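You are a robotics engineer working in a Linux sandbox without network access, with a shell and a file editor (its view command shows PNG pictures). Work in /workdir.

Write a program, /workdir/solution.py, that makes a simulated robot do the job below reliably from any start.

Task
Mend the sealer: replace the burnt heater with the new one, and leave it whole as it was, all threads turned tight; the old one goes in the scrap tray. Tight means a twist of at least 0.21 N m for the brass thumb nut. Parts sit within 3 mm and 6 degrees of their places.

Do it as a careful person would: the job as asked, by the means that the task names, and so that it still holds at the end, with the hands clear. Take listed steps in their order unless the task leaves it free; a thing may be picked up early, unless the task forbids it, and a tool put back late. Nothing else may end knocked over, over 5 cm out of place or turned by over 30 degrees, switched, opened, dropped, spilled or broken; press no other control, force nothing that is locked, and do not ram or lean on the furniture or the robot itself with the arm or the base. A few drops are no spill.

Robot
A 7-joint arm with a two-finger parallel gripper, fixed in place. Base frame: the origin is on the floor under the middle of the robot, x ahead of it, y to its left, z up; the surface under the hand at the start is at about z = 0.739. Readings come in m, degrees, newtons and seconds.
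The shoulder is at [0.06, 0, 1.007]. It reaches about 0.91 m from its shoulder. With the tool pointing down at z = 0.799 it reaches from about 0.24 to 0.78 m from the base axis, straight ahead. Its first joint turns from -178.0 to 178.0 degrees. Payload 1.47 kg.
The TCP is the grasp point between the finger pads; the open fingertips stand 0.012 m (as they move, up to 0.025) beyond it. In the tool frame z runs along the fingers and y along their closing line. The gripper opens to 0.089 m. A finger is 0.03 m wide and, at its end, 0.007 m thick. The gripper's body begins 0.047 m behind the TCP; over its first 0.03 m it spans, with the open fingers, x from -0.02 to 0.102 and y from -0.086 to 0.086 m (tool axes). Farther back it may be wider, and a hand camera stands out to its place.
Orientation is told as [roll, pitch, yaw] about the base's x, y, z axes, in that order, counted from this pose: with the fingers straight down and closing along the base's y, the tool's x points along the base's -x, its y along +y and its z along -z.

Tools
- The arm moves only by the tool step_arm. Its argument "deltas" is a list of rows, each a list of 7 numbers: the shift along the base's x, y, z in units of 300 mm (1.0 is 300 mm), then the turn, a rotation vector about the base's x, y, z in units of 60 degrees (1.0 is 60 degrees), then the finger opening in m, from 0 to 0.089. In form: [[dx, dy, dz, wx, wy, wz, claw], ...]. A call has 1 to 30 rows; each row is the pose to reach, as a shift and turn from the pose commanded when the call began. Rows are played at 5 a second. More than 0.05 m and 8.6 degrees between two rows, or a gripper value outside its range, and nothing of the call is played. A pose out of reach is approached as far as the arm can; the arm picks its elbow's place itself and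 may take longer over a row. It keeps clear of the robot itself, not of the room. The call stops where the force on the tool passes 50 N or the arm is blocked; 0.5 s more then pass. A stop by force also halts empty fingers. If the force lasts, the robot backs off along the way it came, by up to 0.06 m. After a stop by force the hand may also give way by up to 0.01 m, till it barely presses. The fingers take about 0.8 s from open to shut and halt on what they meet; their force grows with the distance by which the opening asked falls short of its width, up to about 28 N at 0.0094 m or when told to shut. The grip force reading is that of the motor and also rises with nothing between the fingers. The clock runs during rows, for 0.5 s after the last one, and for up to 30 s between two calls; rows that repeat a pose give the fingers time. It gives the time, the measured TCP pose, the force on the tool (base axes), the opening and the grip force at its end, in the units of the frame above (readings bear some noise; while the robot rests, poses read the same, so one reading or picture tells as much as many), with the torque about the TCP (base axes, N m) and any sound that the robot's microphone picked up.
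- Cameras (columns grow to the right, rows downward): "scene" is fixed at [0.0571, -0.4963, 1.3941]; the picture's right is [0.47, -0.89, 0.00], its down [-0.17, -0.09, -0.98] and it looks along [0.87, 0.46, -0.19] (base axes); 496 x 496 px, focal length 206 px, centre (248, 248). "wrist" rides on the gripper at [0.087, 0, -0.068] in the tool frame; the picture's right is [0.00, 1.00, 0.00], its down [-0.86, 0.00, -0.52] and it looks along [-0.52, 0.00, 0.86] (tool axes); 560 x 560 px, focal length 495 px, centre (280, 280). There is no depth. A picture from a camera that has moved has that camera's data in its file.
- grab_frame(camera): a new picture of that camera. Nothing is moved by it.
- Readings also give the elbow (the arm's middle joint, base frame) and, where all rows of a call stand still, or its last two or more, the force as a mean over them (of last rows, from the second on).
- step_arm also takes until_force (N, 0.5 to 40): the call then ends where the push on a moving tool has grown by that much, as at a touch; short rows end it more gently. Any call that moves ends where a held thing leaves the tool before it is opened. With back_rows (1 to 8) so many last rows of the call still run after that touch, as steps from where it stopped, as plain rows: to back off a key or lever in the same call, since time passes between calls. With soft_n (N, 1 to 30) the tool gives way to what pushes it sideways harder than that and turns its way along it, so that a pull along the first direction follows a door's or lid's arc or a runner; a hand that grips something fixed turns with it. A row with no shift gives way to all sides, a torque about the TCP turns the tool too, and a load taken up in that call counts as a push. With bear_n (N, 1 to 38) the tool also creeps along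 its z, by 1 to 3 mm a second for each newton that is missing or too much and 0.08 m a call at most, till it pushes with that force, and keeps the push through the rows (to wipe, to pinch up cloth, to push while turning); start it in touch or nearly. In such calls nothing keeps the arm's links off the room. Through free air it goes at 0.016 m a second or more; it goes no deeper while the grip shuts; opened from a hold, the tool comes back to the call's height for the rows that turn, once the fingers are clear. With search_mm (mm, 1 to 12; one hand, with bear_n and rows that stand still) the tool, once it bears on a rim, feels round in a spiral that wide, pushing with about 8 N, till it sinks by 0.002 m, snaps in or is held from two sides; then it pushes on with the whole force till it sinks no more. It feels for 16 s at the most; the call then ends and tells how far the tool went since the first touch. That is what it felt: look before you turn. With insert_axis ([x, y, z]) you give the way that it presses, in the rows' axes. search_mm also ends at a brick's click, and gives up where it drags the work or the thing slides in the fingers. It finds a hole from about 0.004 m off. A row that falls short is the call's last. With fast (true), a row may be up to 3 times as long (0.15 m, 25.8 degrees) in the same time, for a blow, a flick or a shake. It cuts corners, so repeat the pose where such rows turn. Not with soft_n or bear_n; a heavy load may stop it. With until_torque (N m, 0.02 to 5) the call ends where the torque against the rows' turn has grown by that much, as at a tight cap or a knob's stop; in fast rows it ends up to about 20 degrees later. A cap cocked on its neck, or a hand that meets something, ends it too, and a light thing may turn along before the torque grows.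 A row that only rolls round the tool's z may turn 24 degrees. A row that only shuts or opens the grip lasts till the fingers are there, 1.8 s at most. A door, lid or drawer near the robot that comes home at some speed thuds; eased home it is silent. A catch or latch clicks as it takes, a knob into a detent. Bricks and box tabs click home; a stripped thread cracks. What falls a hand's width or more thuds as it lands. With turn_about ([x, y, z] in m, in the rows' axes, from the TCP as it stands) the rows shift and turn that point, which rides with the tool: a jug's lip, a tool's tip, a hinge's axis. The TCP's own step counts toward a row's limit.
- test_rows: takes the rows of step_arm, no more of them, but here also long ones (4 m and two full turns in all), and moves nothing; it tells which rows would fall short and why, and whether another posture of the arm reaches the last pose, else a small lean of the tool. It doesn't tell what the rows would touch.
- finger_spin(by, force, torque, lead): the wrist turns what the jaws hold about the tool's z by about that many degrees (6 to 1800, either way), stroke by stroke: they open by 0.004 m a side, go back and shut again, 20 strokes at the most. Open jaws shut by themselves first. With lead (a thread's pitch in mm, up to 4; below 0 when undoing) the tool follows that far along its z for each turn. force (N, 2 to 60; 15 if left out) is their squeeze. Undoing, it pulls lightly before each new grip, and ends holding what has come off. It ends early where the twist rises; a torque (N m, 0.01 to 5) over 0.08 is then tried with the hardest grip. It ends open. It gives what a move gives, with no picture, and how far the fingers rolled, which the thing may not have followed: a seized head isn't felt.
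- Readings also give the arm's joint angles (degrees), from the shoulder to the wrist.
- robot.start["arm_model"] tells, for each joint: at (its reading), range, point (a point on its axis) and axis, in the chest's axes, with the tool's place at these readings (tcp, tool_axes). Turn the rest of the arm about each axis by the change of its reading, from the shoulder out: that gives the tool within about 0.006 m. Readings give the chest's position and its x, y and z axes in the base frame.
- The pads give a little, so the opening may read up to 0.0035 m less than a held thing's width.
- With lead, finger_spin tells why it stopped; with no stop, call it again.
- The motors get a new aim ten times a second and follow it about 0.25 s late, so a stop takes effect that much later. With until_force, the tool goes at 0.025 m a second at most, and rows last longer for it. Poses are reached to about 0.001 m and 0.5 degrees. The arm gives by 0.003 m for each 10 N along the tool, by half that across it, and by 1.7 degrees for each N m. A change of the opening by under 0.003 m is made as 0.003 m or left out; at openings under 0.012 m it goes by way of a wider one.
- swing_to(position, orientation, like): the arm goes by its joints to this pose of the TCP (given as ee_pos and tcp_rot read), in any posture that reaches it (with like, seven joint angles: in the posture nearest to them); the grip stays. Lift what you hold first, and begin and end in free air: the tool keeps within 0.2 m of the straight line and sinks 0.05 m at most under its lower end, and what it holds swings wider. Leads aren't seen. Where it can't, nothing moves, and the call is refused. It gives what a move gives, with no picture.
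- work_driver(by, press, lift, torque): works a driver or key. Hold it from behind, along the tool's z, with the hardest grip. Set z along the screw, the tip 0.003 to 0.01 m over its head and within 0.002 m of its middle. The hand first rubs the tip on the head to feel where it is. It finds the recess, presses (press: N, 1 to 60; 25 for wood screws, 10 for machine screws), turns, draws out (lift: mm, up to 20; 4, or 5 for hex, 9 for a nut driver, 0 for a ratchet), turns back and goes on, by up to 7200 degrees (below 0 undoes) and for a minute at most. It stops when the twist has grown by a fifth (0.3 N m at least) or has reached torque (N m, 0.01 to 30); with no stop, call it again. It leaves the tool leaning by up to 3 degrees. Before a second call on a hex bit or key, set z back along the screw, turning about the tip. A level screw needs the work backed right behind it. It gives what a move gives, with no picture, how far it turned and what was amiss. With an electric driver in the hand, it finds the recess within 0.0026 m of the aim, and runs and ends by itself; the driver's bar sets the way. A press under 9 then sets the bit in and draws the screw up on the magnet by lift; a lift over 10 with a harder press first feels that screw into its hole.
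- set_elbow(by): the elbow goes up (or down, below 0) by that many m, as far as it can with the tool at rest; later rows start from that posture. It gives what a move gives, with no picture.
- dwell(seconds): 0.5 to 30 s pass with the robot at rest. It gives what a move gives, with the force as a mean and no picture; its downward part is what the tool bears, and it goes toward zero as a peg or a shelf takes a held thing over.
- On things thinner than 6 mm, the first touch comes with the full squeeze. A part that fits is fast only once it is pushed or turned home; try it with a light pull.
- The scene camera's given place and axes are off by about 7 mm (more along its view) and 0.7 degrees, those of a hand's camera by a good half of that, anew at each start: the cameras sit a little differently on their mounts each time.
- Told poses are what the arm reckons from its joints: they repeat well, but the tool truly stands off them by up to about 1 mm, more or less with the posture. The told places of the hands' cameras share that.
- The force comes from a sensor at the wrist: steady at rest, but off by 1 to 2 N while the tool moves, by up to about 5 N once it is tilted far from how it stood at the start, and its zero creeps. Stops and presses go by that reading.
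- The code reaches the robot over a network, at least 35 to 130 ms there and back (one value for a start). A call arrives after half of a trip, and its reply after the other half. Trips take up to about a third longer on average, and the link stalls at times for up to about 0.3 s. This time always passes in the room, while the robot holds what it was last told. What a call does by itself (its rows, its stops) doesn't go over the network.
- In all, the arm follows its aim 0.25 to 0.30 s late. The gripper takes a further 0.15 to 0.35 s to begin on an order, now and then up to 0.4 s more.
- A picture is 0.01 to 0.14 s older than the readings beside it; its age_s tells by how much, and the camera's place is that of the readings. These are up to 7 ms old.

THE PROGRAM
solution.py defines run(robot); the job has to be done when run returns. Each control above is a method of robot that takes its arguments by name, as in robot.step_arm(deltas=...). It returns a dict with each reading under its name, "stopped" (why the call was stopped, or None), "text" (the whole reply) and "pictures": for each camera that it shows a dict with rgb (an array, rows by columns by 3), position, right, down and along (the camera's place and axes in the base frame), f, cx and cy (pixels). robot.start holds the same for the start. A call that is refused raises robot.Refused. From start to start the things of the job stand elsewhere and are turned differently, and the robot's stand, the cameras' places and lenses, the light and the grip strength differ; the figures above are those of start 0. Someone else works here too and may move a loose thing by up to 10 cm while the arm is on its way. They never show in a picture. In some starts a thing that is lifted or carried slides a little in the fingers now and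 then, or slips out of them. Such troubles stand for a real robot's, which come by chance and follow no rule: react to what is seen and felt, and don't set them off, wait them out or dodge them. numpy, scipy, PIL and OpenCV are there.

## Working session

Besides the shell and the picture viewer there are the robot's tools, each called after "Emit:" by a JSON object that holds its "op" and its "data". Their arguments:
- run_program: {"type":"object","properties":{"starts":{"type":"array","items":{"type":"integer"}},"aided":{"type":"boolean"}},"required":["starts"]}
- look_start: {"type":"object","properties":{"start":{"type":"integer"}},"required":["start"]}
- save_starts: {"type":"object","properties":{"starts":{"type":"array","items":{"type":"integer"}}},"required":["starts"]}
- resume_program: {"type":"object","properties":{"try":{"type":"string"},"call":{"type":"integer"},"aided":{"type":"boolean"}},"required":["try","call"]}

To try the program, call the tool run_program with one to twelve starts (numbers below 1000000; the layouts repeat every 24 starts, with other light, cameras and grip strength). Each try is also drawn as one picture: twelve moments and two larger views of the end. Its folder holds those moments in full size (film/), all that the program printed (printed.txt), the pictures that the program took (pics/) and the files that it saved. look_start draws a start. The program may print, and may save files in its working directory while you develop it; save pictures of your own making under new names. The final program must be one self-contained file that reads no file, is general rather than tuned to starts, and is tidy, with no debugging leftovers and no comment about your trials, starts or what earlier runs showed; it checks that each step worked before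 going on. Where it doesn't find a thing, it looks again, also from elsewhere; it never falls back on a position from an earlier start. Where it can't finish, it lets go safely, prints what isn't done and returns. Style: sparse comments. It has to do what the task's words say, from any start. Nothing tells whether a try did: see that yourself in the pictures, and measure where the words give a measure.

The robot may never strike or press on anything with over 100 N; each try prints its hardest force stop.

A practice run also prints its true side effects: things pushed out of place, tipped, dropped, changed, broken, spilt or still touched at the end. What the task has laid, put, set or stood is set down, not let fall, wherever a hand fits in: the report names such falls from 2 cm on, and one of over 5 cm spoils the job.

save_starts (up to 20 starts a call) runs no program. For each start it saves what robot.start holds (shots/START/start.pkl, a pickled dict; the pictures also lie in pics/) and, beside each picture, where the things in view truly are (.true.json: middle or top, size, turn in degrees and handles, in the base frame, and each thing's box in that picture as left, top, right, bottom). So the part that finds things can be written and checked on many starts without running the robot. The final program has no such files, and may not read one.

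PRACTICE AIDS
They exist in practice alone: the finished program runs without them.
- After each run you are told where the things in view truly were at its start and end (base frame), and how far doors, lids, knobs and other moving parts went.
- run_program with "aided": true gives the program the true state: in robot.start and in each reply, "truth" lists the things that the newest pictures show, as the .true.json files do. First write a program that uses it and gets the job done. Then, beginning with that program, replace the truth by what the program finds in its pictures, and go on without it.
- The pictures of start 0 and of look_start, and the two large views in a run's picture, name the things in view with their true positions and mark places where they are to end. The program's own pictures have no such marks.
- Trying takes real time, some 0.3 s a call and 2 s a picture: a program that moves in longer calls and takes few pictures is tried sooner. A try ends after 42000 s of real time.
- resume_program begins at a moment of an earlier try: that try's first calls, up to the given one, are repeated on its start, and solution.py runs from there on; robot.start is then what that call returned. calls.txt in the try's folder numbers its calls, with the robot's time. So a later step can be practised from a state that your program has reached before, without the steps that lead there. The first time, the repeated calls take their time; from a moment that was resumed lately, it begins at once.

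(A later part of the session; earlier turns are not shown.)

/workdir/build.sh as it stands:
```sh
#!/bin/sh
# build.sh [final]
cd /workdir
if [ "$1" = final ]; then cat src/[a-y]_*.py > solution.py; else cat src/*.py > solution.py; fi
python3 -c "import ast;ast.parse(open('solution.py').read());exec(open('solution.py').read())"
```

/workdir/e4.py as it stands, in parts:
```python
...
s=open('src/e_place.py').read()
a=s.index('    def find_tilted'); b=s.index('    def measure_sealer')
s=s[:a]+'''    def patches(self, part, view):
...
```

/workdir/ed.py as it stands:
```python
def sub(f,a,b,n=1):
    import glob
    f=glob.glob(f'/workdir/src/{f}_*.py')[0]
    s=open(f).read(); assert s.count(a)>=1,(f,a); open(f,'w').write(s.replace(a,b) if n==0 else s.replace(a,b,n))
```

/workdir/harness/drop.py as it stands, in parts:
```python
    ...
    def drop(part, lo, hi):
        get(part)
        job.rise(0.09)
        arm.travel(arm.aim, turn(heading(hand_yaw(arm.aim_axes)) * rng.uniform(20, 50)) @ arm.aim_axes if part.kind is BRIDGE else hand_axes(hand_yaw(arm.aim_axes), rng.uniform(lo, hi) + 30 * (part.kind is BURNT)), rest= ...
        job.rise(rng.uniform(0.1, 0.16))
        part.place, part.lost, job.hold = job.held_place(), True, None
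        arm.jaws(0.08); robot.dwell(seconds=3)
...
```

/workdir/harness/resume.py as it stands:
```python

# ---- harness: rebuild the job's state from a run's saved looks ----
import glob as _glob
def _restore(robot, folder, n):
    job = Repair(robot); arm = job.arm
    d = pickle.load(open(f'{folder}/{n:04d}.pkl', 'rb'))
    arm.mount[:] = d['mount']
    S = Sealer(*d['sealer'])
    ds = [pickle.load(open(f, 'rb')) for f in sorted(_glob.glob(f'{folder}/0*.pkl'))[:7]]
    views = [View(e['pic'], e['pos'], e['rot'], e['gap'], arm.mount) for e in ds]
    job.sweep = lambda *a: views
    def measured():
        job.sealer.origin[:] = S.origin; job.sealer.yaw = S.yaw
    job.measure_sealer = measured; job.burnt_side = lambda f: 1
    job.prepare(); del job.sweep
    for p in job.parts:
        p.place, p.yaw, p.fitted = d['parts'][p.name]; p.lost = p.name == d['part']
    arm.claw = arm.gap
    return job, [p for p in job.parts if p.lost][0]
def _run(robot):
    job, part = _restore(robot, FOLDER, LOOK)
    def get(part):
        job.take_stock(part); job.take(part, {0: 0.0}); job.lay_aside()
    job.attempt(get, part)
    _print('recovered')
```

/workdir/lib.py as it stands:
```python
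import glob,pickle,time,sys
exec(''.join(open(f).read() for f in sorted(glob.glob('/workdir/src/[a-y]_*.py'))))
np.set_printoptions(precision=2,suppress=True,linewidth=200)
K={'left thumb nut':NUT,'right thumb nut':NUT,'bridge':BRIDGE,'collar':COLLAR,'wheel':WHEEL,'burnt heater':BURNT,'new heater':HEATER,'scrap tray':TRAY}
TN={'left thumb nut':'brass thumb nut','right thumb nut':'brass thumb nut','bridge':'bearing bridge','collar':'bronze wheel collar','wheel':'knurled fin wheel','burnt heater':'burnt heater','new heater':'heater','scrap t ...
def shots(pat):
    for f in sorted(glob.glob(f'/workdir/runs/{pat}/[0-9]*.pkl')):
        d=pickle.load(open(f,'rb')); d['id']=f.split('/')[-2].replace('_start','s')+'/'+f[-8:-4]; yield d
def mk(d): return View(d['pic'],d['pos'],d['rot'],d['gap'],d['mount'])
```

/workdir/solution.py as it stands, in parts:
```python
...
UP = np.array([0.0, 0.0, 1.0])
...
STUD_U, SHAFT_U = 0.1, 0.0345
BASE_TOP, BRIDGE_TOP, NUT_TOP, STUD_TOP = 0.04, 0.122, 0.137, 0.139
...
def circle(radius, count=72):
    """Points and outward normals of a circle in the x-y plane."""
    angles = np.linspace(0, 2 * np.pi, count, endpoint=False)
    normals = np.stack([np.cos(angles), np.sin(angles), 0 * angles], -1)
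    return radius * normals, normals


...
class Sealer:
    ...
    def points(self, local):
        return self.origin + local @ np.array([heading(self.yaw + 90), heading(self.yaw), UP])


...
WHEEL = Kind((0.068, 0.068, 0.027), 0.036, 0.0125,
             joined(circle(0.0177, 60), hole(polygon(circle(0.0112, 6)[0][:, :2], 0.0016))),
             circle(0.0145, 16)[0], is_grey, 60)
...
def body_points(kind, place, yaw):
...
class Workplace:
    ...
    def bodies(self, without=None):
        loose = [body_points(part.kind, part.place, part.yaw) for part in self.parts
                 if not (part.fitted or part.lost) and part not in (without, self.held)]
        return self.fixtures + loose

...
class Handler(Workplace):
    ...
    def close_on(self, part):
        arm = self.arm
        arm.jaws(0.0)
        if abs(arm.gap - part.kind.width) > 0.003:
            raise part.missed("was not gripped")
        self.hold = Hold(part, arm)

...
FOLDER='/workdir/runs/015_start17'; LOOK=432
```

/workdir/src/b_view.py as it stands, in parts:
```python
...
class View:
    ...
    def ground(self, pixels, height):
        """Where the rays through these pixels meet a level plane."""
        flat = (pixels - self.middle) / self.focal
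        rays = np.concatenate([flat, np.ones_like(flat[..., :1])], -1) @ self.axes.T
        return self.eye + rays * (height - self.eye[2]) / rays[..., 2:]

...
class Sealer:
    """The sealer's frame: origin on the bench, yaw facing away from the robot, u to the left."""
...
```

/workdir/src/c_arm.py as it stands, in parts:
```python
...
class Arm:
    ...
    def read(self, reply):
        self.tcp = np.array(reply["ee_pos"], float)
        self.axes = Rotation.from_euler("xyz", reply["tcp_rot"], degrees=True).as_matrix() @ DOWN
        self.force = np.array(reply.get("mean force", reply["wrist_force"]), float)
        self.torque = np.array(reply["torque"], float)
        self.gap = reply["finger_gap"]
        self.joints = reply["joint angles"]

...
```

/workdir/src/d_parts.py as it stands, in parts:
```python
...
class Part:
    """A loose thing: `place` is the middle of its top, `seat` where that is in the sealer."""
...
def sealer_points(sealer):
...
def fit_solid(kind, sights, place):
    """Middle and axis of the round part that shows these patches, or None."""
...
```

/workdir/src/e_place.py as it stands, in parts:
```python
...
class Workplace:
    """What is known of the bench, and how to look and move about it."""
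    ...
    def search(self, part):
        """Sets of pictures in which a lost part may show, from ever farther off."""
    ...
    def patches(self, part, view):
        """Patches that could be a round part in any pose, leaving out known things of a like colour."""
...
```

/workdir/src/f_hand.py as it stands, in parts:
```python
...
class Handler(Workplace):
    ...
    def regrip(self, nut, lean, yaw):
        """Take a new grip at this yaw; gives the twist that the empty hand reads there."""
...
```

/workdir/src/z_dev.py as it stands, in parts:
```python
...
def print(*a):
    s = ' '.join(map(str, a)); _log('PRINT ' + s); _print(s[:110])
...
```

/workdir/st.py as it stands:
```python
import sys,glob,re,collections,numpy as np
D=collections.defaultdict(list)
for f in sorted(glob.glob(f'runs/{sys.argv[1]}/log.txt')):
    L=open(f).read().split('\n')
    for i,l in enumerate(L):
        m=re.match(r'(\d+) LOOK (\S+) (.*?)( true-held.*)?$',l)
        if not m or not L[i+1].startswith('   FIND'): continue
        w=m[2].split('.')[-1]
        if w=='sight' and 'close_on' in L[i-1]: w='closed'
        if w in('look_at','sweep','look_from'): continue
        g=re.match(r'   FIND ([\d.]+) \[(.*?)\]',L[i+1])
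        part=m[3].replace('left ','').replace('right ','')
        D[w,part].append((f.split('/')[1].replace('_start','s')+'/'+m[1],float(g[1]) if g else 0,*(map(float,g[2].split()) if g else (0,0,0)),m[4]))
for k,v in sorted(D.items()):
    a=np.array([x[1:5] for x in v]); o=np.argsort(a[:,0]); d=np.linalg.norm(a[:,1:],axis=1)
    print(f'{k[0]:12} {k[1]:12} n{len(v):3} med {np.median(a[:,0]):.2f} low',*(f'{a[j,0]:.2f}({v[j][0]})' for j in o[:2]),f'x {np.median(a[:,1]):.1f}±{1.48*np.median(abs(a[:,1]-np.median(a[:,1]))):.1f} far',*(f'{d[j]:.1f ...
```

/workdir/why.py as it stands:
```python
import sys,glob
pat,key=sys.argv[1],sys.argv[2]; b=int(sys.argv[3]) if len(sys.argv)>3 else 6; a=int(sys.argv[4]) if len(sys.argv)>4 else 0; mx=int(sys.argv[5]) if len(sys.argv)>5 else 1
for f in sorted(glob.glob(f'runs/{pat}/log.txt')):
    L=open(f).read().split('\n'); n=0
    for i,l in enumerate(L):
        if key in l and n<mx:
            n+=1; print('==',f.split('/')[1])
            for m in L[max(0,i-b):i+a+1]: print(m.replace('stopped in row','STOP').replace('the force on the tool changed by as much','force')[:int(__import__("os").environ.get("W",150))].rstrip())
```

```bash
cd /workdir && grep -E 'TILT|PRINT' runs/018_start17/log.txt runs/015_*/log.txt | cut -c6-130 | head -20; cat > t10.py <<'EOF'
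from lib import *
import lib, itertools
_ls=lib.least_squares; fits=[]
def ls(*a,**k):
    r=_ls(*a,**k); fits.append(r); return r
lib.least_squares=ls
class B:
    def margin(s,p): return 1
for pat in ('013_*','014_*','015_*','018_*'):
    ds=[d for d in shots(pat) if 'inspect' in d['where'] or 'find_tilted' in d['where']]
    for i in range(0,len(ds)-2,3):
        g=ds[i:i+3]; d=g[0]
        w=Workplace.__new__(Workplace); w.sealer=Sealer(*d['sealer']); w.hold=None; w.bench=B(); w.leaflet=np.zeros((0,3)); w.fixtures=[sealer_points(w.sealer)]; w.parts=[]
        for n,(p,y,f) in d['parts'].items():
            q=Part(n,K[n],p,y); q.fitted=f; w.parts.append(q)
        part=[p for p in w.parts if p.name==d['part']][0]
        vs=[mk(e) for e in g]; place=vs[1].ground(vs[1].middle,w.sealer.origin[2]+0.02)
        sights=[]
        for v in vs: sights+=[(v,px) for s,px in w.patches(part,v) if np.linalg.norm(s-place)<0.035][:1]
        if len(sights)<2: continue
        fits.clear(); fit_solid(part.kind,sights,place); b=min(fits,key=lambda f:f.cost)
        ts=[t for t in d['truth'] or [] if t['name']==TN[d['part']]]
        e=min([np.linalg.norm(t['centre']-b.x[:3]) for t in ts],default=9)
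        print(d['id'],d['part'],len(sights),np.percentile(abs(b.fun),[50,75,90]),'err',round(e*1000,1))
EOF
python3 t10.py
```

```text
018_start17/log.txt:   TILTED 3 at [ 228. -158.   20.] None
018_start17/log.txt:PRINT Trying again: the burnt heater is not where it was
018_start17/log.txt:   TILTED 2 at [  98. -143.   20.] None
018_start17/log.txt:   TILTED 2 at [ 213. -159.   20.] None
018_start17/log.txt:PRINT Trying again: the burnt heater was not gripped
018_start17/log.txt:   TILTED 2 at [243.   4.  20.] None
018_start17/log.txt:   TILTED 2 at [  97. -143.   20.] None
018_start17/log.txt:PRINT Trying again: the burnt heater was not gripped
018_start17/log.txt:   TILTED 2 at [ 100. -144.   20.] None
015_start12/log.txt:PRINT Trying again: the bridge is not where it was
015_start12/log.txt:PRINT Trying again: the bridge was not found
015_start17/log.txt:PRINT Trying again: the burnt heater is not where it was
015_start17/log.txt:   TILTED 3 at [ 232. -160.   20.] None
015_start17/log.txt:PRINT Trying again: the burnt heater is not where it was
015_start17/log.txt:   TILTED 2 at [ 101. -144.   20.] None
015_start17/log.txt:   TILTED 2 at [ 212. -158.   20.] None
015_start17/log.txt:PRINT Trying again: the burnt heater is not where it was
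015_start17/log.txt:   TILTED 2 at [243.   5.  20.] None
015_start17/log.txt:   TILTED 2 at [  99. -143.   20.] None
015_start17/log.txt:   TILTED 2 at [ 213. -160.   20.] None
013s15/0414 new heater 3 [ 1.74  3.98 11.13] err 2.8
014s15/0227 collar 3 [0.58 1.14 1.97] err 1.1
014s15/0336 collar 3 [0.56 1.16 1.6 ] err 1.0
014s19/0265 left thumb nut 3 [0.38 0.66 1.05] err 1.4
014s19/0432 new heater 3 [0.71 1.15 1.53] err 0.6
014s21/0342 right thumb nut 3 [0.77 1.63 2.11] err 9000
014s22/0394 new heater 3 [1.01 1.75 2.32] err 1.1
014s22/0441 collar 3 [1.17 1.67 2.23] err 2.6
014s22/0488 left thumb nut 3 [0.33 0.6  0.89] err 1.6
014s23/0397 new heater 3 [0.48 0.82 1.02] err 1.4
015s17/0454 burnt heater 3 [ 4.47 11.9  27.86] err 84.0
015s17/0475 burnt heater 2 [4.08 6.76 8.41] err 105.4
015s17/0481 burnt heater 2 [ 4.66 11.67 18.79] err 83.3
015s17/0502 burnt heater 2 [ 8.63 17.3  23.12] err 162.8
015s17/0510 burnt heater 2 [3.68 6.9  8.96] err 105.7
015s17/0516 burnt heater 2 [ 4.14 10.87 19.45] err 82.1
015s21/0428 burnt heater 3 [ 2.19 15.45 22.86] err 9000
018s17/0021 burnt heater 3 [ 4.91 11.77 28.97] err 84.7
018s17/0042 burnt heater 2 [3.63 7.21 8.67] err 105.1
018s17/0048 burnt heater 2 [ 4.51 11.05 20.67] err 82.4
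018s17/0071 burnt heater 2 [10.67 21.2  26.7 ] err 159.2
018s17/0080 burnt heater 2 [3.34 6.34 9.19] err 106.0
018s17/0114 burnt heater 2 [3.73 5.74 8.07] err 108.4
```

```bash
cd /workdir && python3 - <<'EOF'
from ed import sub
sub('f','''    def close_on(self, part):''','''    def close_on(self, part, tolerance=0.003):''')
sub('f','''part.kind.width) > 0.003:''','''part.kind.width) > tolerance:''')
sub('f','''part.kind.width + 0.02)
            self.close_on(part)''','''part.kind.width + 0.02)
            self.close_on(part, 0.009)''')
sub('f','''                return True
        else:
            for place in''','''                return True
        elif part.kind.colour in (is_brass, is_red):
            for place in''')
sub('e','''        """Patches that could be a round part in any pose, leaving out known things of a like colour."""
        known = self.bodies(part)
        if part.kind.colour in (is_brass, is_red):
            known = [body_points(other.kind, other.place, other.yaw) for other in self.parts
                     if not (other.lost or other is part or other.kind.colour is is_grey)]
            stack = np.concatenate([circle(0.03, 24)[0] + UP * BASE_TOP, circle(0.026, 24)[0] + UP * BRIDGE_TOP])
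            known += [self.sealer.points(stack + [u, 0, 0]) for u in (-SHAFT_U, SHAFT_U)] + [self.leaflet]
''','''        """Patches that could be a brass or red part in any pose, leaving out known things of a like colour."""
        known = [body_points(other.kind, other.place, other.yaw) for other in self.parts
                 if not (other.lost or other is part or other.kind.colour is is_grey)]
        stack = np.concatenate([circle(0.03, 24)[0] + UP * BASE_TOP, circle(0.026, 24)[0] + UP * BRIDGE_TOP])
        known += [self.sealer.points(stack + [u, 0, 0]) for u in (-SHAFT_U, SHAFT_U)] + [self.leaflet]
''')
sub('e','''    def bodies(self, without=None):''','''    def obstacles(self, without=None):''')
sub('e','''        return self.fixtures + loose

    def obstacles(self, without=None):
        return np.concatenate(self.bodies(without))
''','''        return np.concatenate(self.fixtures + loose)
''')
sub('d','''    elif kind is WHEEL:
        rings = [(kind.width / 2, half), (radius, 0.0), (radius, -half)]
''','')
EOF
./build.sh
```

```text
(no output)
```

Emit:
{"op": "run_program", "data": {"starts": [36,39,41,42,43,44,45,46,47,29,34,37]}}

```text
start 36: the program ran to its end; ended at 1076 s after 523 calls; force stops 0; side effects: none; picture: runs/019_start36/film.png
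truly, at the start (base frame, m): insulating washer middle [0.331, -0.62, 0.782], turned -140.0 degrees; insulating washer middle [0.278, -0.665, 0.782], turned -140.0 degrees; heater middle [0.181, -0.582, 0.748], turned 84.0 degrees; heater middle [0.278, -0.665, 0.798], turned -140.0 degrees; knurled fin wheel middle [0.331, -0.62, 0.822], turned -140.0 degrees; knurled fin wheel middle [0.278, -0.665, 0.822], turned -140.0 degrees; bronze wheel collar middle [0.278, -0.665, 0.842], turned -140.0 degrees; bearing bridge middle [0.304, -0.642, 0.854], turned -140.0 degrees; brass thumb nut middle [0.381, -0.578, 0.866], turned -140.0 degrees; brass thumb nut middle [0.228, -0.707, 0.866], turned -140.0 degrees; scrap tray top [0.702, -0.555, 0.741], turned -140.0 degrees
truly, at the end (base frame, m): knurled fin wheel middle [0.331, -0.62, 0.822], turned -140.0 degrees; knurled fin wheel middle [0.278, -0.665, 0.822], turned -140.0 degrees; bearing bridge middle [0.304, -0.642, 0.854], turned -140.0 degrees; brass thumb nut middle [0.381, -0.578, 0.866], turned -101.0 degrees; brass thumb nut middle [0.228, -0.707, 0.866], turned -44.0 degrees; burnt heater middle [0.694, -0.549, 0.752], turned -50.0 degrees; scrap tray top [0.702, -0.555, 0.741], turned -140.0 degrees
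The sealer is mended.

start 39: the program ran to its end; ended at 977 s after 509 calls; force stops 0; side effects: none; picture: runs/019_start39/film.png
truly, at the start (base frame, m): insulating washer middle [0.524, 0.448, 0.78], turned -33.0 degrees; insulating washer middle [0.582, 0.411, 0.78], turned -33.0 degrees; heater middle [0.434, 0.369, 0.746], turned -116.0 degrees; heater middle [0.582, 0.411, 0.796], turned -33.0 degrees; knurled fin wheel middle [0.524, 0.448, 0.821], turned -33.0 degrees; knurled fin wheel middle [0.582, 0.411, 0.821], turned -33.0 degrees; bronze wheel collar middle [0.524, 0.448, 0.84], turned -33.0 degrees; bronze wheel collar middle [0.582, 0.411, 0.84], turned -33.0 degrees; bearing bridge middle [0.553, 0.43, 0.852], turned -33.0 degrees; brass thumb nut middle [0.468, 0.483, 0.865], turned -33.0 degrees; brass thumb nut middle [0.637, 0.376, 0.865], turned -33.0 degrees; burnt heater middle [0.523, 0.448, 0.796], turned -33.0 degrees; scrap tray top [0.355, 0.613, 0.739], turned -125.0 degrees; scrap tray middle [0.355, 0.613, 0.75], turned -125.0 degrees
truly, at the end (base frame, m): knurled fin wheel middle [0.524, 0.448, 0.821], turned -33.0 degrees; knurled fin wheel middle [0.582, 0.411, 0.821], turned -33.0 degrees; bearing bridge middle [0.552, 0.43, 0.852], turned -32.0 degrees; brass thumb nut middle [0.468, 0.483, 0.865], turned 0.0 degrees; brass thumb nut middle [0.637, 0.376, 0.865], turned 73.0 degrees; burnt heater middle [0.354, 0.613, 0.75], turned -33.0 degrees; scrap tray top [0.355, 0.613, 0.739], turned -125.0 degrees
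Trying again: the collar slid in the fingers
Trying again: a move was stopped (stopped in row 3: the held thing left the tool; the commanded pose is now th
Trying again: the right thumb nut was not gripped
The sealer is mended.

start 41: the program ran to its end; ended at 1054 s after 553 calls; force stops 0; side effects: none; picture: runs/019_start41/film.png
truly, at the start (base frame, m): insulating washer middle [0.623, -0.283, 0.795], turned -93.0 degrees; insulating washer middle [0.619, -0.351, 0.795], turned -93.0 degrees; heater middle [0.448, -0.215, 0.761], turned 103.0 degrees; heater middle [0.619, -0.351, 0.811], turned -93.0 degrees; knurled fin wheel middle [0.623, -0.283, 0.835], turned -93.0 degrees; knurled fin wheel middle [0.619, -0.351, 0.835], turned -93.0 degrees; bronze wheel collar middle [0.623, -0.283, 0.855], turned -93.0 degrees; bearing bridge middle [0.621, -0.317, 0.867], turned -93.0 degrees; brass thumb nut middle [0.626, -0.217, 0.879], turned -93.0 degrees; brass thumb nut middle [0.615, -0.417, 0.879], turned -93.0 degrees; burnt heater middle [0.623, -0.282, 0.811], turned -93.0 degrees; scrap tray top [0.83, 0.032, 0.754], turned -93.0 degrees
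truly, at the end (base frame, m): knurled fin wheel middle [0.623, -0.283, 0.835], turned -93.0 degrees; knurled fin wheel middle [0.619, -0.351, 0.835], turned -93.0 degrees; bearing bridge middle [0.62, -0.316, 0.867], turned -93.0 degrees; brass thumb nut middle [0.615, -0.417, 0.879], turned -76.0 degrees
Trying again: the new heater was not seen on its seat
Trying again: the new heater slid in the fingers
Trying again: the new heater was not seen on its seat
Trying again: the new heater slid in the fingers
The sealer is mended.

start 42: the program ran to its end; ended at 941 s after 510 calls; force stops 0; side effects: none; picture: runs/019_start42/film.png
truly, at the start (base frame, m): insulating washer middle [0.662, 0.182, 0.779], turned -54.0 degrees; insulating washer middle [0.703, 0.126, 0.779], turned -54.0 degrees; heater middle [0.548, 0.123, 0.745], turned -74.0 degrees; heater middle [0.702, 0.126, 0.795], turned -54.0 degrees; knurled fin wheel middle [0.662, 0.182, 0.819], turned -54.0 degrees; knurled fin wheel middle [0.703, 0.126, 0.819], turned -54.0 degrees; bronze wheel collar middle [0.662, 0.182, 0.839], turned -54.0 degrees; bronze wheel collar middle [0.703, 0.126, 0.839], turned -54.0 degrees; bearing bridge middle [0.682, 0.154, 0.851], turned -54.0 degrees; brass thumb nut middle [0.624, 0.236, 0.863], turned -54.0 degrees; brass thumb nut middle [0.741, 0.073, 0.863], turned -54.0 degrees; burnt heater middle [0.662, 0.182, 0.795], turned -54.0 degrees; scrap tray top [0.628, 0.558, 0.738], turned -54.0 degrees
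truly, at the end (base frame, m): knurled fin wheel middle [0.662, 0.182, 0.819], turned -55.0 degrees; knurled fin wheel middle [0.703, 0.126, 0.819], turned -54.0 degrees; bearing bridge middle [0.682, 0.154, 0.851], turned -55.0 degrees; brass thumb nut middle [0.624, 0.236, 0.863], turned -18.0 degrees; brass thumb nut middle [0.741, 0.073, 0.863], turned -31.0 degrees; burnt heater middle [0.628, 0.557, 0.749], turned 11.0 degrees; scrap tray top [0.628, 0.558, 0.738], turned -54.0 degrees
Trying again: the new heater slid in the fingers
Trying again: the wheel was not gripped
The sealer is mended.

start 43: the program ran to its end; ended at 897 s after 481 calls; force stops 0; side effects: none; picture: runs/019_start43/film.png
truly, at the start (base frame, m): insulating washer middle [0.669, -0.16, 0.791], turned -82.0 degrees; insulating washer middle [0.678, -0.228, 0.791], turned -82.0 degrees; heater middle [0.498, -0.149, 0.757], turned 40.0 degrees; heater middle [0.678, -0.228, 0.807], turned -82.0 degrees; knurled fin wheel middle [0.669, -0.16, 0.832], turned -82.0 degrees; knurled fin wheel middle [0.678, -0.228, 0.832], turned -82.0 degrees; bronze wheel collar middle [0.669, -0.16, 0.851], turned -82.0 degrees; bronze wheel collar middle [0.678, -0.228, 0.851], turned -82.0 degrees; bearing bridge middle [0.673, -0.194, 0.863], turned -82.0 degrees; brass thumb nut middle [0.66, -0.095, 0.876], turned -82.0 degrees; brass thumb nut middle [0.687, -0.293, 0.876], turned -82.0 degrees; burnt heater middle [0.669, -0.16, 0.807], turned -82.0 degrees; scrap tray top [0.812, 0.188, 0.75], turned -82.0 degrees
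truly, at the end (base frame, m): knurled fin wheel middle [0.669, -0.16, 0.832], turned -83.0 degrees; knurled fin wheel middle [0.678, -0.228, 0.832], turned -82.0 degrees; bearing bridge middle [0.673, -0.194, 0.863], turned -82.0 degrees; burnt heater middle [0.813, 0.189, 0.761], turned -2.0 degrees; scrap tray top [0.812, 0.188, 0.75], turned -82.0 degrees
The sealer is mended.

start 44: the program ran to its end; ended at 966 s after 492 calls; force stops 0; side effects: none; picture: runs/019_start44/film.png
truly, at the start (base frame, m): insulating washer middle [0.624, 0.277, 0.783], turned -50.0 degrees; insulating washer middle [0.669, 0.224, 0.783], turned -50.0 degrees; heater middle [0.474, 0.42, 0.749], turned -54.0 degrees; heater middle [0.669, 0.224, 0.799], turned -50.0 degrees; knurled fin wheel middle [0.624, 0.277, 0.823], turned -50.0 degrees; knurled fin wheel middle [0.669, 0.224, 0.823], turned -50.0 degrees; bronze wheel collar middle [0.624, 0.277, 0.843], turned -50.0 degrees; bronze wheel collar middle [0.669, 0.224, 0.843], turned -50.0 degrees; bearing bridge middle [0.646, 0.251, 0.855], turned -50.0 degrees; brass thumb nut middle [0.581, 0.327, 0.867], turned -50.0 degrees; brass thumb nut middle [0.711, 0.174, 0.867], turned -50.0 degrees; burnt heater middle [0.624, 0.277, 0.799], turned -50.0 degrees; scrap tray top [0.557, 0.648, 0.742], turned -50.0 degrees
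truly, at the end (base frame, m): knurled fin wheel middle [0.624, 0.277, 0.823], turned -49.0 degrees; knurled fin wheel middle [0.669, 0.224, 0.823], turned -50.0 degrees; bearing bridge middle [0.646, 0.251, 0.855], turned -50.0 degrees; brass thumb nut middle [0.581, 0.327, 0.867], turned -14.0 degrees; brass thumb nut middle [0.711, 0.174, 0.867], turned -22.0 degrees; burnt heater middle [0.556, 0.647, 0.753], turned 30.0 degrees; scrap tray top [0.557, 0.648, 0.742], turned -50.0 degrees
Trying again: the new heater is not where it was
The sealer is mended.

start 45: the program ran to its end; ended at 982 s after 516 calls; force stops 0; side effects: none; picture: runs/019_start45/film.png
truly, at the start (base frame, m): insulating washer middle [0.653, 0.232, 0.791], turned -52.0 degrees; insulating washer middle [0.696, 0.178, 0.791], turned -52.0 degrees; heater middle [0.567, 0.117, 0.757], turned 160.0 degrees; heater middle [0.696, 0.178, 0.807], turned -52.0 degrees; knurled fin wheel middle [0.653, 0.232, 0.831], turned -52.0 degrees; knurled fin wheel middle [0.696, 0.178, 0.831], turned -52.0 degrees; bronze wheel collar middle [0.653, 0.232, 0.851], turned -52.0 degrees; bronze wheel collar middle [0.696, 0.178, 0.851], turned -52.0 degrees; bearing bridge middle [0.675, 0.205, 0.863], turned -52.0 degrees; brass thumb nut middle [0.613, 0.284, 0.875], turned -52.0 degrees; brass thumb nut middle [0.737, 0.127, 0.875], turned -52.0 degrees; burnt heater middle [0.653, 0.232, 0.807], turned -52.0 degrees; scrap tray top [0.6, 0.605, 0.75], turned -52.0 degrees
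truly, at the end (base frame, m): knurled fin wheel middle [0.653, 0.232, 0.831], turned -50.0 degrees; knurled fin wheel middle [0.696, 0.178, 0.831], turned -52.0 degrees; bearing bridge middle [0.674, 0.206, 0.863], turned -52.0 degrees; brass thumb nut middle [0.613, 0.284, 0.875], turned -13.0 degrees; brass thumb nut middle [0.737, 0.127, 0.875], turned -25.0 degrees; burnt heater middle [0.597, 0.601, 0.761], turned 33.0 degrees; scrap tray top [0.6, 0.605, 0.75], turned -52.0 degrees
Trying again: the new heater slid in the fingers
Trying again: the bridge slid in the fingers
The sealer is mended.

start 46: the program ran to its end; ended at 1118 s after 534 calls; force stops 0; side effects: none; picture: runs/019_start46/film.png
truly, at the start (base frame, m): insulating washer middle [0.467, -0.525, 0.78], turned -122.0 degrees; insulating washer middle [0.43, -0.584, 0.78], turned -122.0 degrees; heater middle [0.326, -0.532, 0.746], turned 154.0 degrees; heater middle [0.43, -0.584, 0.796], turned -122.0 degrees; knurled fin wheel middle [0.467, -0.525, 0.821], turned -122.0 degrees; knurled fin wheel middle [0.43, -0.584, 0.821], turned -122.0 degrees; bronze wheel collar middle [0.467, -0.525, 0.84], turned -122.0 degrees; bronze wheel collar middle [0.43, -0.584, 0.84], turned -122.0 degrees; bearing bridge middle [0.448, -0.555, 0.852], turned -122.0 degrees; brass thumb nut middle [0.501, -0.47, 0.865], turned -122.0 degrees; brass thumb nut middle [0.396, -0.64, 0.865], turned -122.0 degrees; burnt heater middle [0.467, -0.525, 0.796], turned -122.0 degrees; scrap tray top [0.799, -0.348, 0.739], turned -122.0 degrees
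truly, at the end (base frame, m): knurled fin wheel middle [0.466, -0.525, 0.821], turned -122.0 degrees; knurled fin wheel middle [0.43, -0.584, 0.821], turned -122.0 degrees; bearing bridge middle [0.448, -0.555, 0.852], turned -122.0 degrees; brass thumb nut middle [0.501, -0.47, 0.865], turned -124.0 degrees; brass thumb nut middle [0.396, -0.64, 0.865], turned -30.0 degrees; burnt heater middle [0.799, -0.347, 0.75], turned -32.0 degrees; scrap tray top [0.799, -0.348, 0.739], turned -122.0 degrees
Trying again: the bridge slid in the fingers
The sealer is mended.

start 47: the program ran to its end; ended at 956 s after 503 calls; force stops 0; side effects: none; picture: runs/019_start47/film.png
truly, at the start (base frame, m): insulating washer middle [0.624, 0.236, 0.776], turned -58.0 degrees; insulating washer middle [0.661, 0.177, 0.776], turned -58.0 degrees; heater middle [0.53, 0.397, 0.742], turned -115.0 degrees; heater middle [0.661, 0.177, 0.792], turned -58.0 degrees; knurled fin wheel middle [0.624, 0.236, 0.817], turned -58.0 degrees; knurled fin wheel middle [0.661, 0.177, 0.817], turned -58.0 degrees; bronze wheel collar middle [0.624, 0.236, 0.836], turned -58.0 degrees; bronze wheel collar middle [0.661, 0.177, 0.836], turned -58.0 degrees; bearing bridge middle [0.643, 0.206, 0.848], turned -58.0 degrees; brass thumb nut middle [0.589, 0.291, 0.861], turned -58.0 degrees; brass thumb nut middle [0.696, 0.122, 0.861], turned -58.0 degrees; burnt heater middle [0.624, 0.236, 0.792], turned -58.0 degrees; scrap tray top [0.612, 0.612, 0.735], turned -58.0 degrees
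truly, at the end (base frame, m): knurled fin wheel middle [0.624, 0.236, 0.817], turned -56.0 degrees; knurled fin wheel middle [0.661, 0.177, 0.817], turned -58.0 degrees; bearing bridge middle [0.643, 0.207, 0.848], turned -58.0 degrees; brass thumb nut middle [0.589, 0.291, 0.861], turned -31.0 degrees; brass thumb nut middle [0.696, 0.122, 0.861], turned -26.0 degrees; burnt heater middle [0.613, 0.611, 0.746], turned 30.0 degrees; scrap tray top [0.612, 0.612, 0.735], turned -58.0 degrees
Trying again: a move was stopped (stopped in row 4: the held thing left the tool; the commanded pose is now th
Trying again: a move was stopped (stopped in row 3: the held thing left the tool; the commanded pose is now th
The sealer is mended.

start 29: the program ran to its end; ended at 1124 s after 517 calls; force stops 0; side effects: none; picture: runs/019_start29/film.png
truly, at the start (base frame, m): insulating washer middle [0.669, 0.274, 0.78], turned -45.0 degrees; insulating washer middle [0.718, 0.226, 0.78], turned -45.0 degrees; heater middle [0.563, 0.244, 0.746], turned -91.0 degrees; heater middle [0.718, 0.226, 0.796], turned -45.0 degrees; knurled fin wheel middle [0.669, 0.274, 0.82], turned -45.0 degrees; knurled fin wheel middle [0.718, 0.226, 0.82], turned -45.0 degrees; bronze wheel collar middle [0.669, 0.274, 0.84], turned -45.0 degrees; bronze wheel collar middle [0.718, 0.226, 0.84], turned -45.0 degrees; bearing bridge middle [0.694, 0.25, 0.852], turned -45.0 degrees; brass thumb nut middle [0.622, 0.32, 0.864], turned -45.0 degrees; brass thumb nut middle [0.765, 0.18, 0.864], turned -45.0 degrees; burnt heater middle [0.669, 0.274, 0.796], turned -45.0 degrees; scrap tray top [0.497, 0.41, 0.739], turned -170.0 degrees; scrap tray middle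 [0.497, 0.41, 0.75], turned -170.0 degrees
truly, at the end (base frame, m): knurled fin wheel middle [0.669, 0.274, 0.82], turned -44.0 degrees; knurled fin wheel middle [0.718, 0.226, 0.82], turned -45.0 degrees; bearing bridge middle [0.693, 0.25, 0.852], turned -45.0 degrees; brass thumb nut middle [0.622, 0.32, 0.864], turned 4.0 degrees; brass thumb nut middle [0.765, 0.18, 0.864], turned 47.0 degrees; burnt heater middle [0.498, 0.405, 0.75], turned -50.0 degrees; scrap tray top [0.497, 0.41, 0.739], turned -170.0 degrees
Trying again: the bridge slid in the fingers
The sealer is mended.

start 34: the program ran to its end; ended at 1170 s after 574 calls; force stops 0; side effects: none; picture: runs/019_start34/film.png
truly, at the start (base frame, m): insulating washer middle [0.661, 0.167, 0.78], turned -58.0 degrees; insulating washer middle [0.698, 0.109, 0.78], turned -58.0 degrees; heater middle [0.553, 0.339, 0.746], turned 62.0 degrees; heater middle [0.698, 0.109, 0.796], turned -58.0 degrees; knurled fin wheel middle [0.661, 0.167, 0.82], turned -58.0 degrees; knurled fin wheel middle [0.698, 0.109, 0.82], turned -58.0 degrees; bronze wheel collar middle [0.661, 0.167, 0.84], turned -58.0 degrees; bronze wheel collar middle [0.698, 0.109, 0.84], turned -58.0 degrees; bearing bridge middle [0.679, 0.138, 0.852], turned -58.0 degrees; brass thumb nut middle [0.626, 0.222, 0.864], turned -58.0 degrees; brass thumb nut middle [0.733, 0.053, 0.864], turned -58.0 degrees; burnt heater middle [0.661, 0.167, 0.796], turned -58.0 degrees; scrap tray top [0.647, 0.544, 0.739], turned -58.0 degrees
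truly, at the end (base frame, m): knurled fin wheel middle [0.661, 0.167, 0.82], turned -58.0 degrees; knurled fin wheel middle [0.698, 0.109, 0.82], turned -58.0 degrees; bearing bridge middle [0.679, 0.138, 0.852], turned -58.0 degrees; brass thumb nut middle [0.626, 0.222, 0.864], turned 110.0 degrees; brass thumb nut middle [0.733, 0.053, 0.864], turned -32.0 degrees; burnt heater middle [0.647, 0.544, 0.75], turned 32.0 degrees; scrap tray top [0.647, 0.544, 0.739], turned -58.0 degrees
Trying again: a move was stopped (stopped in row 21: the held thing left the tool; the commanded pose is now t
Trying again: a move was stopped (stopped in row 5: the held thing left the tool; the commanded pose is now th
Trying again: the new heater did not go on
Trying again: a move was stopped (stopped in row 10: the held thing left the tool; the commanded pose is now t
The sealer is mended.

start 37: the program ran to its end; ended at 933 s after 477 calls; force stops 0; side effects: none; picture: runs/019_start37/film.png
truly, at the start (base frame, m): insulating washer middle [0.516, -0.467, 0.789], turned -133.0 degrees; insulating washer middle [0.469, -0.517, 0.789], turned -133.0 degrees; heater middle [0.552, -0.607, 0.755], turned -42.0 degrees; heater middle [0.469, -0.517, 0.805], turned -133.0 degrees; knurled fin wheel middle [0.516, -0.467, 0.829], turned -133.0 degrees; knurled fin wheel middle [0.469, -0.517, 0.829], turned -133.0 degrees; bronze wheel collar middle [0.516, -0.467, 0.849], turned -133.0 degrees; bronze wheel collar middle [0.469, -0.517, 0.849], turned -133.0 degrees; bearing bridge middle [0.492, -0.492, 0.861], turned -133.0 degrees; brass thumb nut middle [0.561, -0.42, 0.873], turned -133.0 degrees; brass thumb nut middle [0.424, -0.565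, 0.873], turned -133.0 degrees; burnt heater middle [0.516, -0.467, 0.805], turned -133.0 degrees; scrap tray top [0.669, -0.256, 0.748], turned -33.0 degrees
truly, at the end (base frame, m): knurled fin wheel middle [0.516, -0.467, 0.829], turned -133.0 degrees; knurled fin wheel middle [0.469, -0.517, 0.829], turned -133.0 degrees; bearing bridge middle [0.493, -0.492, 0.861], turned -133.0 degrees; brass thumb nut middle [0.561, -0.42, 0.873], turned -97.0 degrees; brass thumb nut middle [0.424, -0.565, 0.873], turned -126.0 degrees; burnt heater middle [0.666, -0.261, 0.759], turned -132.0 degrees; scrap tray top [0.669, -0.256, 0.748], turned -33.0 degrees
Trying again: a move was stopped (stopped in row 3: the held thing left the tool; the commanded pose is now th
The sealer is mended.
```

```bash
cd /workdir; python3 why.py '019_start41' 'PRINT Trying' 16 0 2 | sed -E 's/ q[-0-9,]+//'; python3 why.py '019_start34' 'did not go on' 26 0 1 | sed -E 's/ q[-0-9,]+//'
```

```text
== 019_start41
   FIND 0.52 [-0.6 -0.1  0. ] y0.0
258 t476 fit.take.pick_up.travel p91.4,-178.0,57.4 r-0.1,-0.1,87.1 F-0.1,0.2,-1.2 T0.01,0.04,-0.01 g54.2
259 t479 fit.slide_on.go_over p33.3,-0.2,164.2 r-0.1,-0.1,87.0 F-0.1,-0.1,-1.2 T0.01,-0.02,-0.01 g54.2
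260 LOOK fit.slide_on.has_slid new heater
   FIND 0.53 [ 0.7 -0.  -0. ] y0.0
261 t480 fit.slide_on.travel p32.8,-1.0,153.7 r-0.1,-0.1,87.0 F-0.5,-0.1,-1.0 T0.06,-0.01,-0.01 g54.2
262 t487 fit.slide_on p33.7,-0.4,118.1 r-0.1,-0.1,87.0 F1.4,-0.1,-0.5 T0.03,0.01,0.01 g54.2
263 t494 fit.slide_on p33.7,-0.5,82.7 r0.0,-0.2,87.1 F3.0,-0.2,-0.6 T0.00,0.00,0.00 g54.2
264 t496 fit.slide_on p33.5,-0.2,78.7 r-0.1,-0.1,87.0 F1.1,0.3,0.7 T0.05,0.07,0.01 g54.2  STOP 8: force as
265 t497 fit.let_go.jaws p33.1,-0.8,78.7 r-0.1,-0.1,87.0 F-0.2,0.3,0.5 T0.03,0.05,0.00 g67.9
266 t499 fit.check_seated.rise.travel p33.1,-0.5,178.4 r-0.1,-0.1,87.0 F0.0,0.2,0.2 T0.01,0.05,-0.01 g67.9
267 t501 fit.check_seated.jaws p33.1,-0.6,178.3 r-0.1,-0.1,87.0 F0.1,0.1,0.3 T-0.01,0.02,-0.01 g88.9
268 LOOK fit.check_seated new heater
   FIND 0.50 [ 1.4 -0.3 -0. ] y0.0
269 t502 back_off p33.1,-0.5,178.3 r-0.1,-0.1,87.0 F0.0,0.2,0.4 T0.02,0.05,-0.02 g88.9
270 t502 back_off p33.1,-0.6,178.3 r-0.1,-0.1,87.0 F0.0,0.0,0.4 T0.01,0.01,-0.01 g88.9
PRINT Trying again: the new heater was not seen on its seat
== 019_start41
267 t501 fit.check_seated.jaws p33.1,-0.6,178.3 r-0.1,-0.1,87.0 F0.1,0.1,0.3 T-0.01,0.02,-0.01 g88.9
268 LOOK fit.check_seated new heater
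   FIND 0.50 [ 1.4 -0.3 -0. ] y0.0
269 t502 back_off p33.1,-0.5,178.3 r-0.1,-0.1,87.0 F0.0,0.2,0.4 T0.02,0.05,-0.02 g88.9
270 t502 back_off p33.1,-0.6,178.3 r-0.1,-0.1,87.0 F0.0,0.0,0.4 T0.01,0.01,-0.01 g88.9
PRINT Trying again: the new heater was not seen on its seat
271 t504 fit.take.lift_off.hover_over_seat.go_over p34.2,-0.3,184.8 r-0.1,-0.1,87.0 F0.2,-0.2,0.3 T-0.02,-0.02,-0.01 g88.9
272 t506 fit.take.lift_off.reach_down.travel p34.0,-0.3,153.9 r-0.1,-0.1,87.0 F-0.2,-0.2,0.4 T0.03,-0.03,0.00 g71.0
273 t510 fit.take.lift_off.reach_down p33.8,-0.0,76.7 r-0.2,-0.1,87.0 F-1.6,-0.0,2.0 T0.10,0.00,-0.01 g71.0
274 t512 fit.take.lift_off.close_on.jaws p34.0,0.1,76.8 r-0.2,-0.2,87.0 F-0.7,0.2,2.6 T0.05,-0.08,0.01 g54.2
275 t518 fit.take.lift_off.draw_off.pull p34.0,-0.2,157.1 r0.0,-0.2,87.0 F-0.2,0.2,-1.2 T0.03,0.05,-0.01 g54.2
276 t520 fit.slide_on.go_over p33.7,-0.7,165.2 r0.0,-0.2,87.0 F-0.1,0.2,-1.2 T0.00,0.04,-0.01 g54.2
277 LOOK fit.slide_on.has_slid new heater
   FIND 0.33 [-6.1  1.2  0. ] y0.0
278 t521 back_off p33.7,-0.7,165.3 r0.0,-0.2,87.0 F-0.2,0.1,-1.2 T0.03,0.03,-0.02 g54.2
279 t522 back_off p33.7,-0.7,165.3 r0.0,-0.2,87.0 F0.1,0.1,-1.3 T-0.01,0.03,-0.02 g54.2
PRINT Trying again: the new heater slid in the fingers
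== 019_start34
   FIND 0.85 [ 2.  -0.4  1.1] y122.4 | 0.33 [-3.4 33.3 -1.8] y122.5
   FIND 0.78 [ 2.3 -0.8  1.3] y0.0 | 0.21 [-153.5   76.8  -87.3] y0.0
282 t526 fit.take.pick_up.go_over p238.7,0.1,88.2 r0.1,-0.2,167.7 F-0.8,0.2,0.8 T0.09,0.09,0.01 g88.7
283 LOOK fit.take.pick_up.sight new heater
   FIND 0.76 [ 0.9  0.9 -0. ] y0.0
284 t528 fit.take.pick_up.reach_down.travel p238.3,0.6,53.5 r0.0,-0.2,167.7 F-0.9,-0.1,0.6 T0.13,0.08,0.02 g70.7
285 t530 fit.take.pick_up.reach_down p238.2,1.0,29.1 r0.0,-0.2,167.7 F-0.8,-0.1,0.7 T0.10,0.06,0.01 g70.7
286 t532 fit.take.pick_up.close_on.jaws p238.0,0.9,29.1 r0.0,-0.2,167.6 F-0.7,-0.7,0.9 T0.07,0.05,0.02 g54.4
287 LOOK fit.take.pick_up.sight new heater
   FIND 0.63 [ 0.5 -0.1 -0. ] y0.0
288 t533 fit.take.pick_up.travel p238.3,0.7,58.7 r0.0,-0.2,167.7 F-1.1,-0.3,-1.0 T0.17,0.06,0.01 g54.4
289 t537 fit.slide_on.go_over p35.3,0.1,165.1 r0.1,-0.3,122.4 F-1.0,-0.3,-1.0 T0.15,0.04,0.02 g54.4
290 LOOK fit.slide_on.has_slid new heater
   FIND 0.61 [-0.3  0.2  0. ] y0.0
291 t538 fit.slide_on.travel p35.4,0.0,154.9 r0.1,-0.3,122.5 F-1.0,-0.4,-0.9 T0.15,0.05,0.02 g54.4
292 t544 fit.slide_on p35.3,0.4,119.6 r0.1,-0.3,122.4 F-0.8,-0.1,-1.0 T0.10,0.06,0.03 g54.4
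293 t551 fit.slide_on p35.0,0.4,85.8 r0.0,-0.3,122.5 F-0.5,-1.3,2.2 T0.13,0.00,0.02 g54.4
294 t553 fit.slide_on p35.0,0.4,85.8 r0.0,-0.3,122.4 F-0.9,-0.3,1.4 T0.13,0.00,0.03 g54.4  STOP 6: force as
295 t570 fit.slide_on p33.8,0.7,85.0 r0.7,-0.4,122.6 F1.4,-4.1,7.8 T0.09,0.04,-0.03 g54.4
296 t572 fit.slide_on p33.8,0.7,85.0 r0.7,-0.5,122.2 F-0.2,-2.4,2.2 T0.14,0.07,0.04 g54.4  STOP 7: force as
297 t589 fit.slide_on p33.9,0.1,83.7 r0.7,-0.7,118.5 F5.7,8.9,5.0 T0.18,0.07,0.09 g54.4
298 t592 fit.slide_on p33.6,0.1,83.5 r0.2,-0.6,119.8 F-1.1,-0.2,1.6 T0.12,0.03,0.01 g54.4  STOP 9: force as
299 t609 fit.slide_on p33.4,0.2,82.9 r0.5,-1.0,121.3 F2.2,-4.2,8.5 T0.10,-0.06,0.10 g54.4
300 t615 fit.slide_on p32.0,-0.4,160.0 r0.9,-1.0,121.1 F-0.9,-0.3,-0.9 T0.12,0.05,0.02 g54.4
301 t616 back_off p32.2,-0.4,159.5 r0.9,-1.0,121.1 F-0.8,-0.3,-0.9 T0.11,0.05,0.01 g54.4
302 t617 back_off p32.2,-0.4,159.6 r0.9,-1.0,121.1 F-0.9,-0.1,-1.0 T0.10,0.07,0.01 g54.4
PRINT Trying again: the new heater did not go on
```

```bash
cd /workdir && python3 st.py '019_*'; cat > tq.py <<'EOF'
import glob,re,sys,numpy as np
for f in sorted(glob.glob(f'runs/{sys.argv[1]}/log.txt')):
    L=open(f).read().split('\n'); out=[]; cur=[]; idle=0
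    for l in L:
        if 'tighten.regrip.stroke' in l: idle=float(re.search(r' T\S+,\S+,(\S+)',l)[1]); cur=[]
        elif 'tighten.stroke' in l: cur.append(float(re.search(r' T\S+,\S+,(\S+)',l)[1])-idle)
        elif cur: out.append(f'{len(cur)}:'+' '.join(f'{c:.2f}' for c in cur[-4:])); cur=[]
    print(f.split('/')[1],' | '.join(out))
EOF
python3 tq.py '019_*'
```

```text
check_seated bridge       n 12 med 0.54 low 0.48(019s41/383) 0.48(019s45/349) x -0.2±0.3 far 0.8(019s47/340) 0.5(019s43/315)
check_seated collar       n 12 med 0.71 low 0.61(019s45/316) 0.61(019s44/305) x -0.1±0.4 far 0.9(019s36/317) 0.9(019s44/305)
check_seated new heater   n 14 med 0.58 low 0.50(019s41/268) 0.54(019s41/302) x 0.3±0.5 far 1.4(019s41/268) 1.4(019s41/302)
check_seated thumb nut    n 24 med 0.67 low 0.53(019s41/468) 0.58(019s41/551) x 0.0±0.3 far 0.5(019s47/501) 0.4(019s29/417)
check_seated wheel        n 12 med 0.60 low 0.54(019s44/290) 0.56(019s47/285) x 0.1±0.1 far 1.0(019s41/352) 0.6(019s47/285)
closed       bridge       n 18 med 0.50 low 0.42(019s41/373) 0.46(019s45/322) x 0.6±0.7 far 2.0(019s39/310) 1.7(019s47/318)
closed       burnt heater n 10 med 0.52 low 0.38(019s41/240) 0.44(019s36/257) x 0.0±0.1 far 1.2(019s44/240) 1.1(019s36/257)
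closed       collar       n 14 med 0.62 low 0.46(019s29/295) 0.53(019s45/307) x 0.1±0.2 far 1.7(019s41/358) 1.0(019s42/317)
closed       new heater   n 17 med 0.63 low 0.50(019s41/291) 0.52(019s41/257) x 0.0±0.4 far 1.3(019s41/291) 1.1(019s42/258)
closed       thumb nut    n 25 med 0.67 low 0.43(019s29/423) 0.49(019s36/423) x 0.0±0.3 far 2.7(019s34/394) 1.0(019s41/389)
closed       wheel        n 13 med 0.71 low 0.64(019s45/291) 0.65(019s47/274) x 0.1±0.3 far 2.1(019s41/342) 1.5(019s45/291)
has_slid     bridge       n 30 med 0.44 low 0.32(019s41/376) 0.34(019s45/325) x 0.8±1.4 far 3.1(019s45/195) 2.3(019s45/325)
has_slid     burnt heater n 21 med 0.58 low 0.42(019s41/245) 0.45(019s41/230) x 0.2±0.6 far 4.0(019s39/232) 1.7(019s41/230)
has_slid     collar       n 26 med 0.59 low 0.39(019s39/281) 0.46(019s29/223) x 0.0±0.5 far 2.8(019s39/285) 2.7(019s39/281)
has_slid     new heater   n 24 med 0.59 low 0.32(019s41/281) 0.33(019s41/277) x 0.0±0.8 far 8.1(019s42/265) 7.7(019s42/261)
has_slid     thumb nut    n 47 med 0.69 low 0.48(019s36/201) 0.48(019s41/478) x 0.0±0.4 far 1.9(019s29/201) 1.4(019s41/114)
has_slid     wheel        n 24 med 0.70 low 0.51(019s39/217) 0.60(019s45/217) x -0.1±0.5 far 4.1(019s39/217) 1.2(019s47/217)
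sight        bridge       n 18 med 0.78 low 0.69(019s45/335) 0.69(019s45/318) x 0.2±1.0 far 1.8(019s47/314) 1.7(019s47/326)
sight        burnt heater n 10 med 0.62 low 0.51(019s41/236) 0.57(019s47/236) x 0.3±0.7 far 1.3(019s46/252) 1.0(019s34/252)
sight        collar       n 14 med 0.80 low 0.74(019s44/292) 0.78(019s29/291) x 0.0±0.3 far 0.9(019s44/292) 0.7(019s34/343)
sight        new heater   n 18 med 0.73 low 0.29(019s44/253) 0.64(019s41/287) x 0.0±0.7 far 38.6(019s44/253) 1.5(019s47/253)
sight        scrap tray   n 12 med 0.42 low 0.32(019s47/243) 0.32(019s44/243) x 0.3±0.6 far 5.3(019s37/230) 4.4(019s29/247)
sight        thumb nut    n 27 med 0.81 low 0.65(019s34/390) 0.72(019s34/388) x 0.0±0.3 far 3.6(019s34/388) 1.4(019s29/419)
sight        wheel        n 14 med 0.75 low 0.68(019s44/276) 0.70(019s41/338) x -0.1±0.8 far 1.5(019s47/270) 0.8(019s46/287)
019_start29 5:0.29 0.33 0.37 0.43 | 5:0.27 0.37 0.32 0.34
019_start34 4:0.13 0.32 0.34 0.41 | 7:0.27 0.32 0.38 0.36
019_start36 9:0.27 0.33 0.39 0.40 | 17:0.23 0.36 0.42 0.43
019_start37 3:0.26 0.37 0.43 | 8:0.31 0.33 0.30 0.42
019_start39 3:0.40 0.32 0.32 | 14:0.20 0.35 0.38 0.41
019_start41 6:0.30 0.33 0.37 0.38 | 8:0.26 0.31 0.35 0.39
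019_start42 9:0.28 0.35 0.36 0.41 | 7:0.26 0.29 0.34 0.40
019_start43 7:0.25 0.31 0.33 0.38 | 7:0.27 0.31 0.37 0.38
019_start44 12:0.28 0.33 0.37 0.43 | 7:0.28 0.34 0.35 0.39
019_start45 9:0.29 0.31 0.32 0.42 | 6:0.31 0.32 0.33 0.38
019_start46 13:0.17 0.27 0.37 0.49 | 4:0.15 0.30 0.37 0.42
019_start47 4:0.25 0.35 0.31 0.50 | 7:0.31 0.33 0.36 0.36
```

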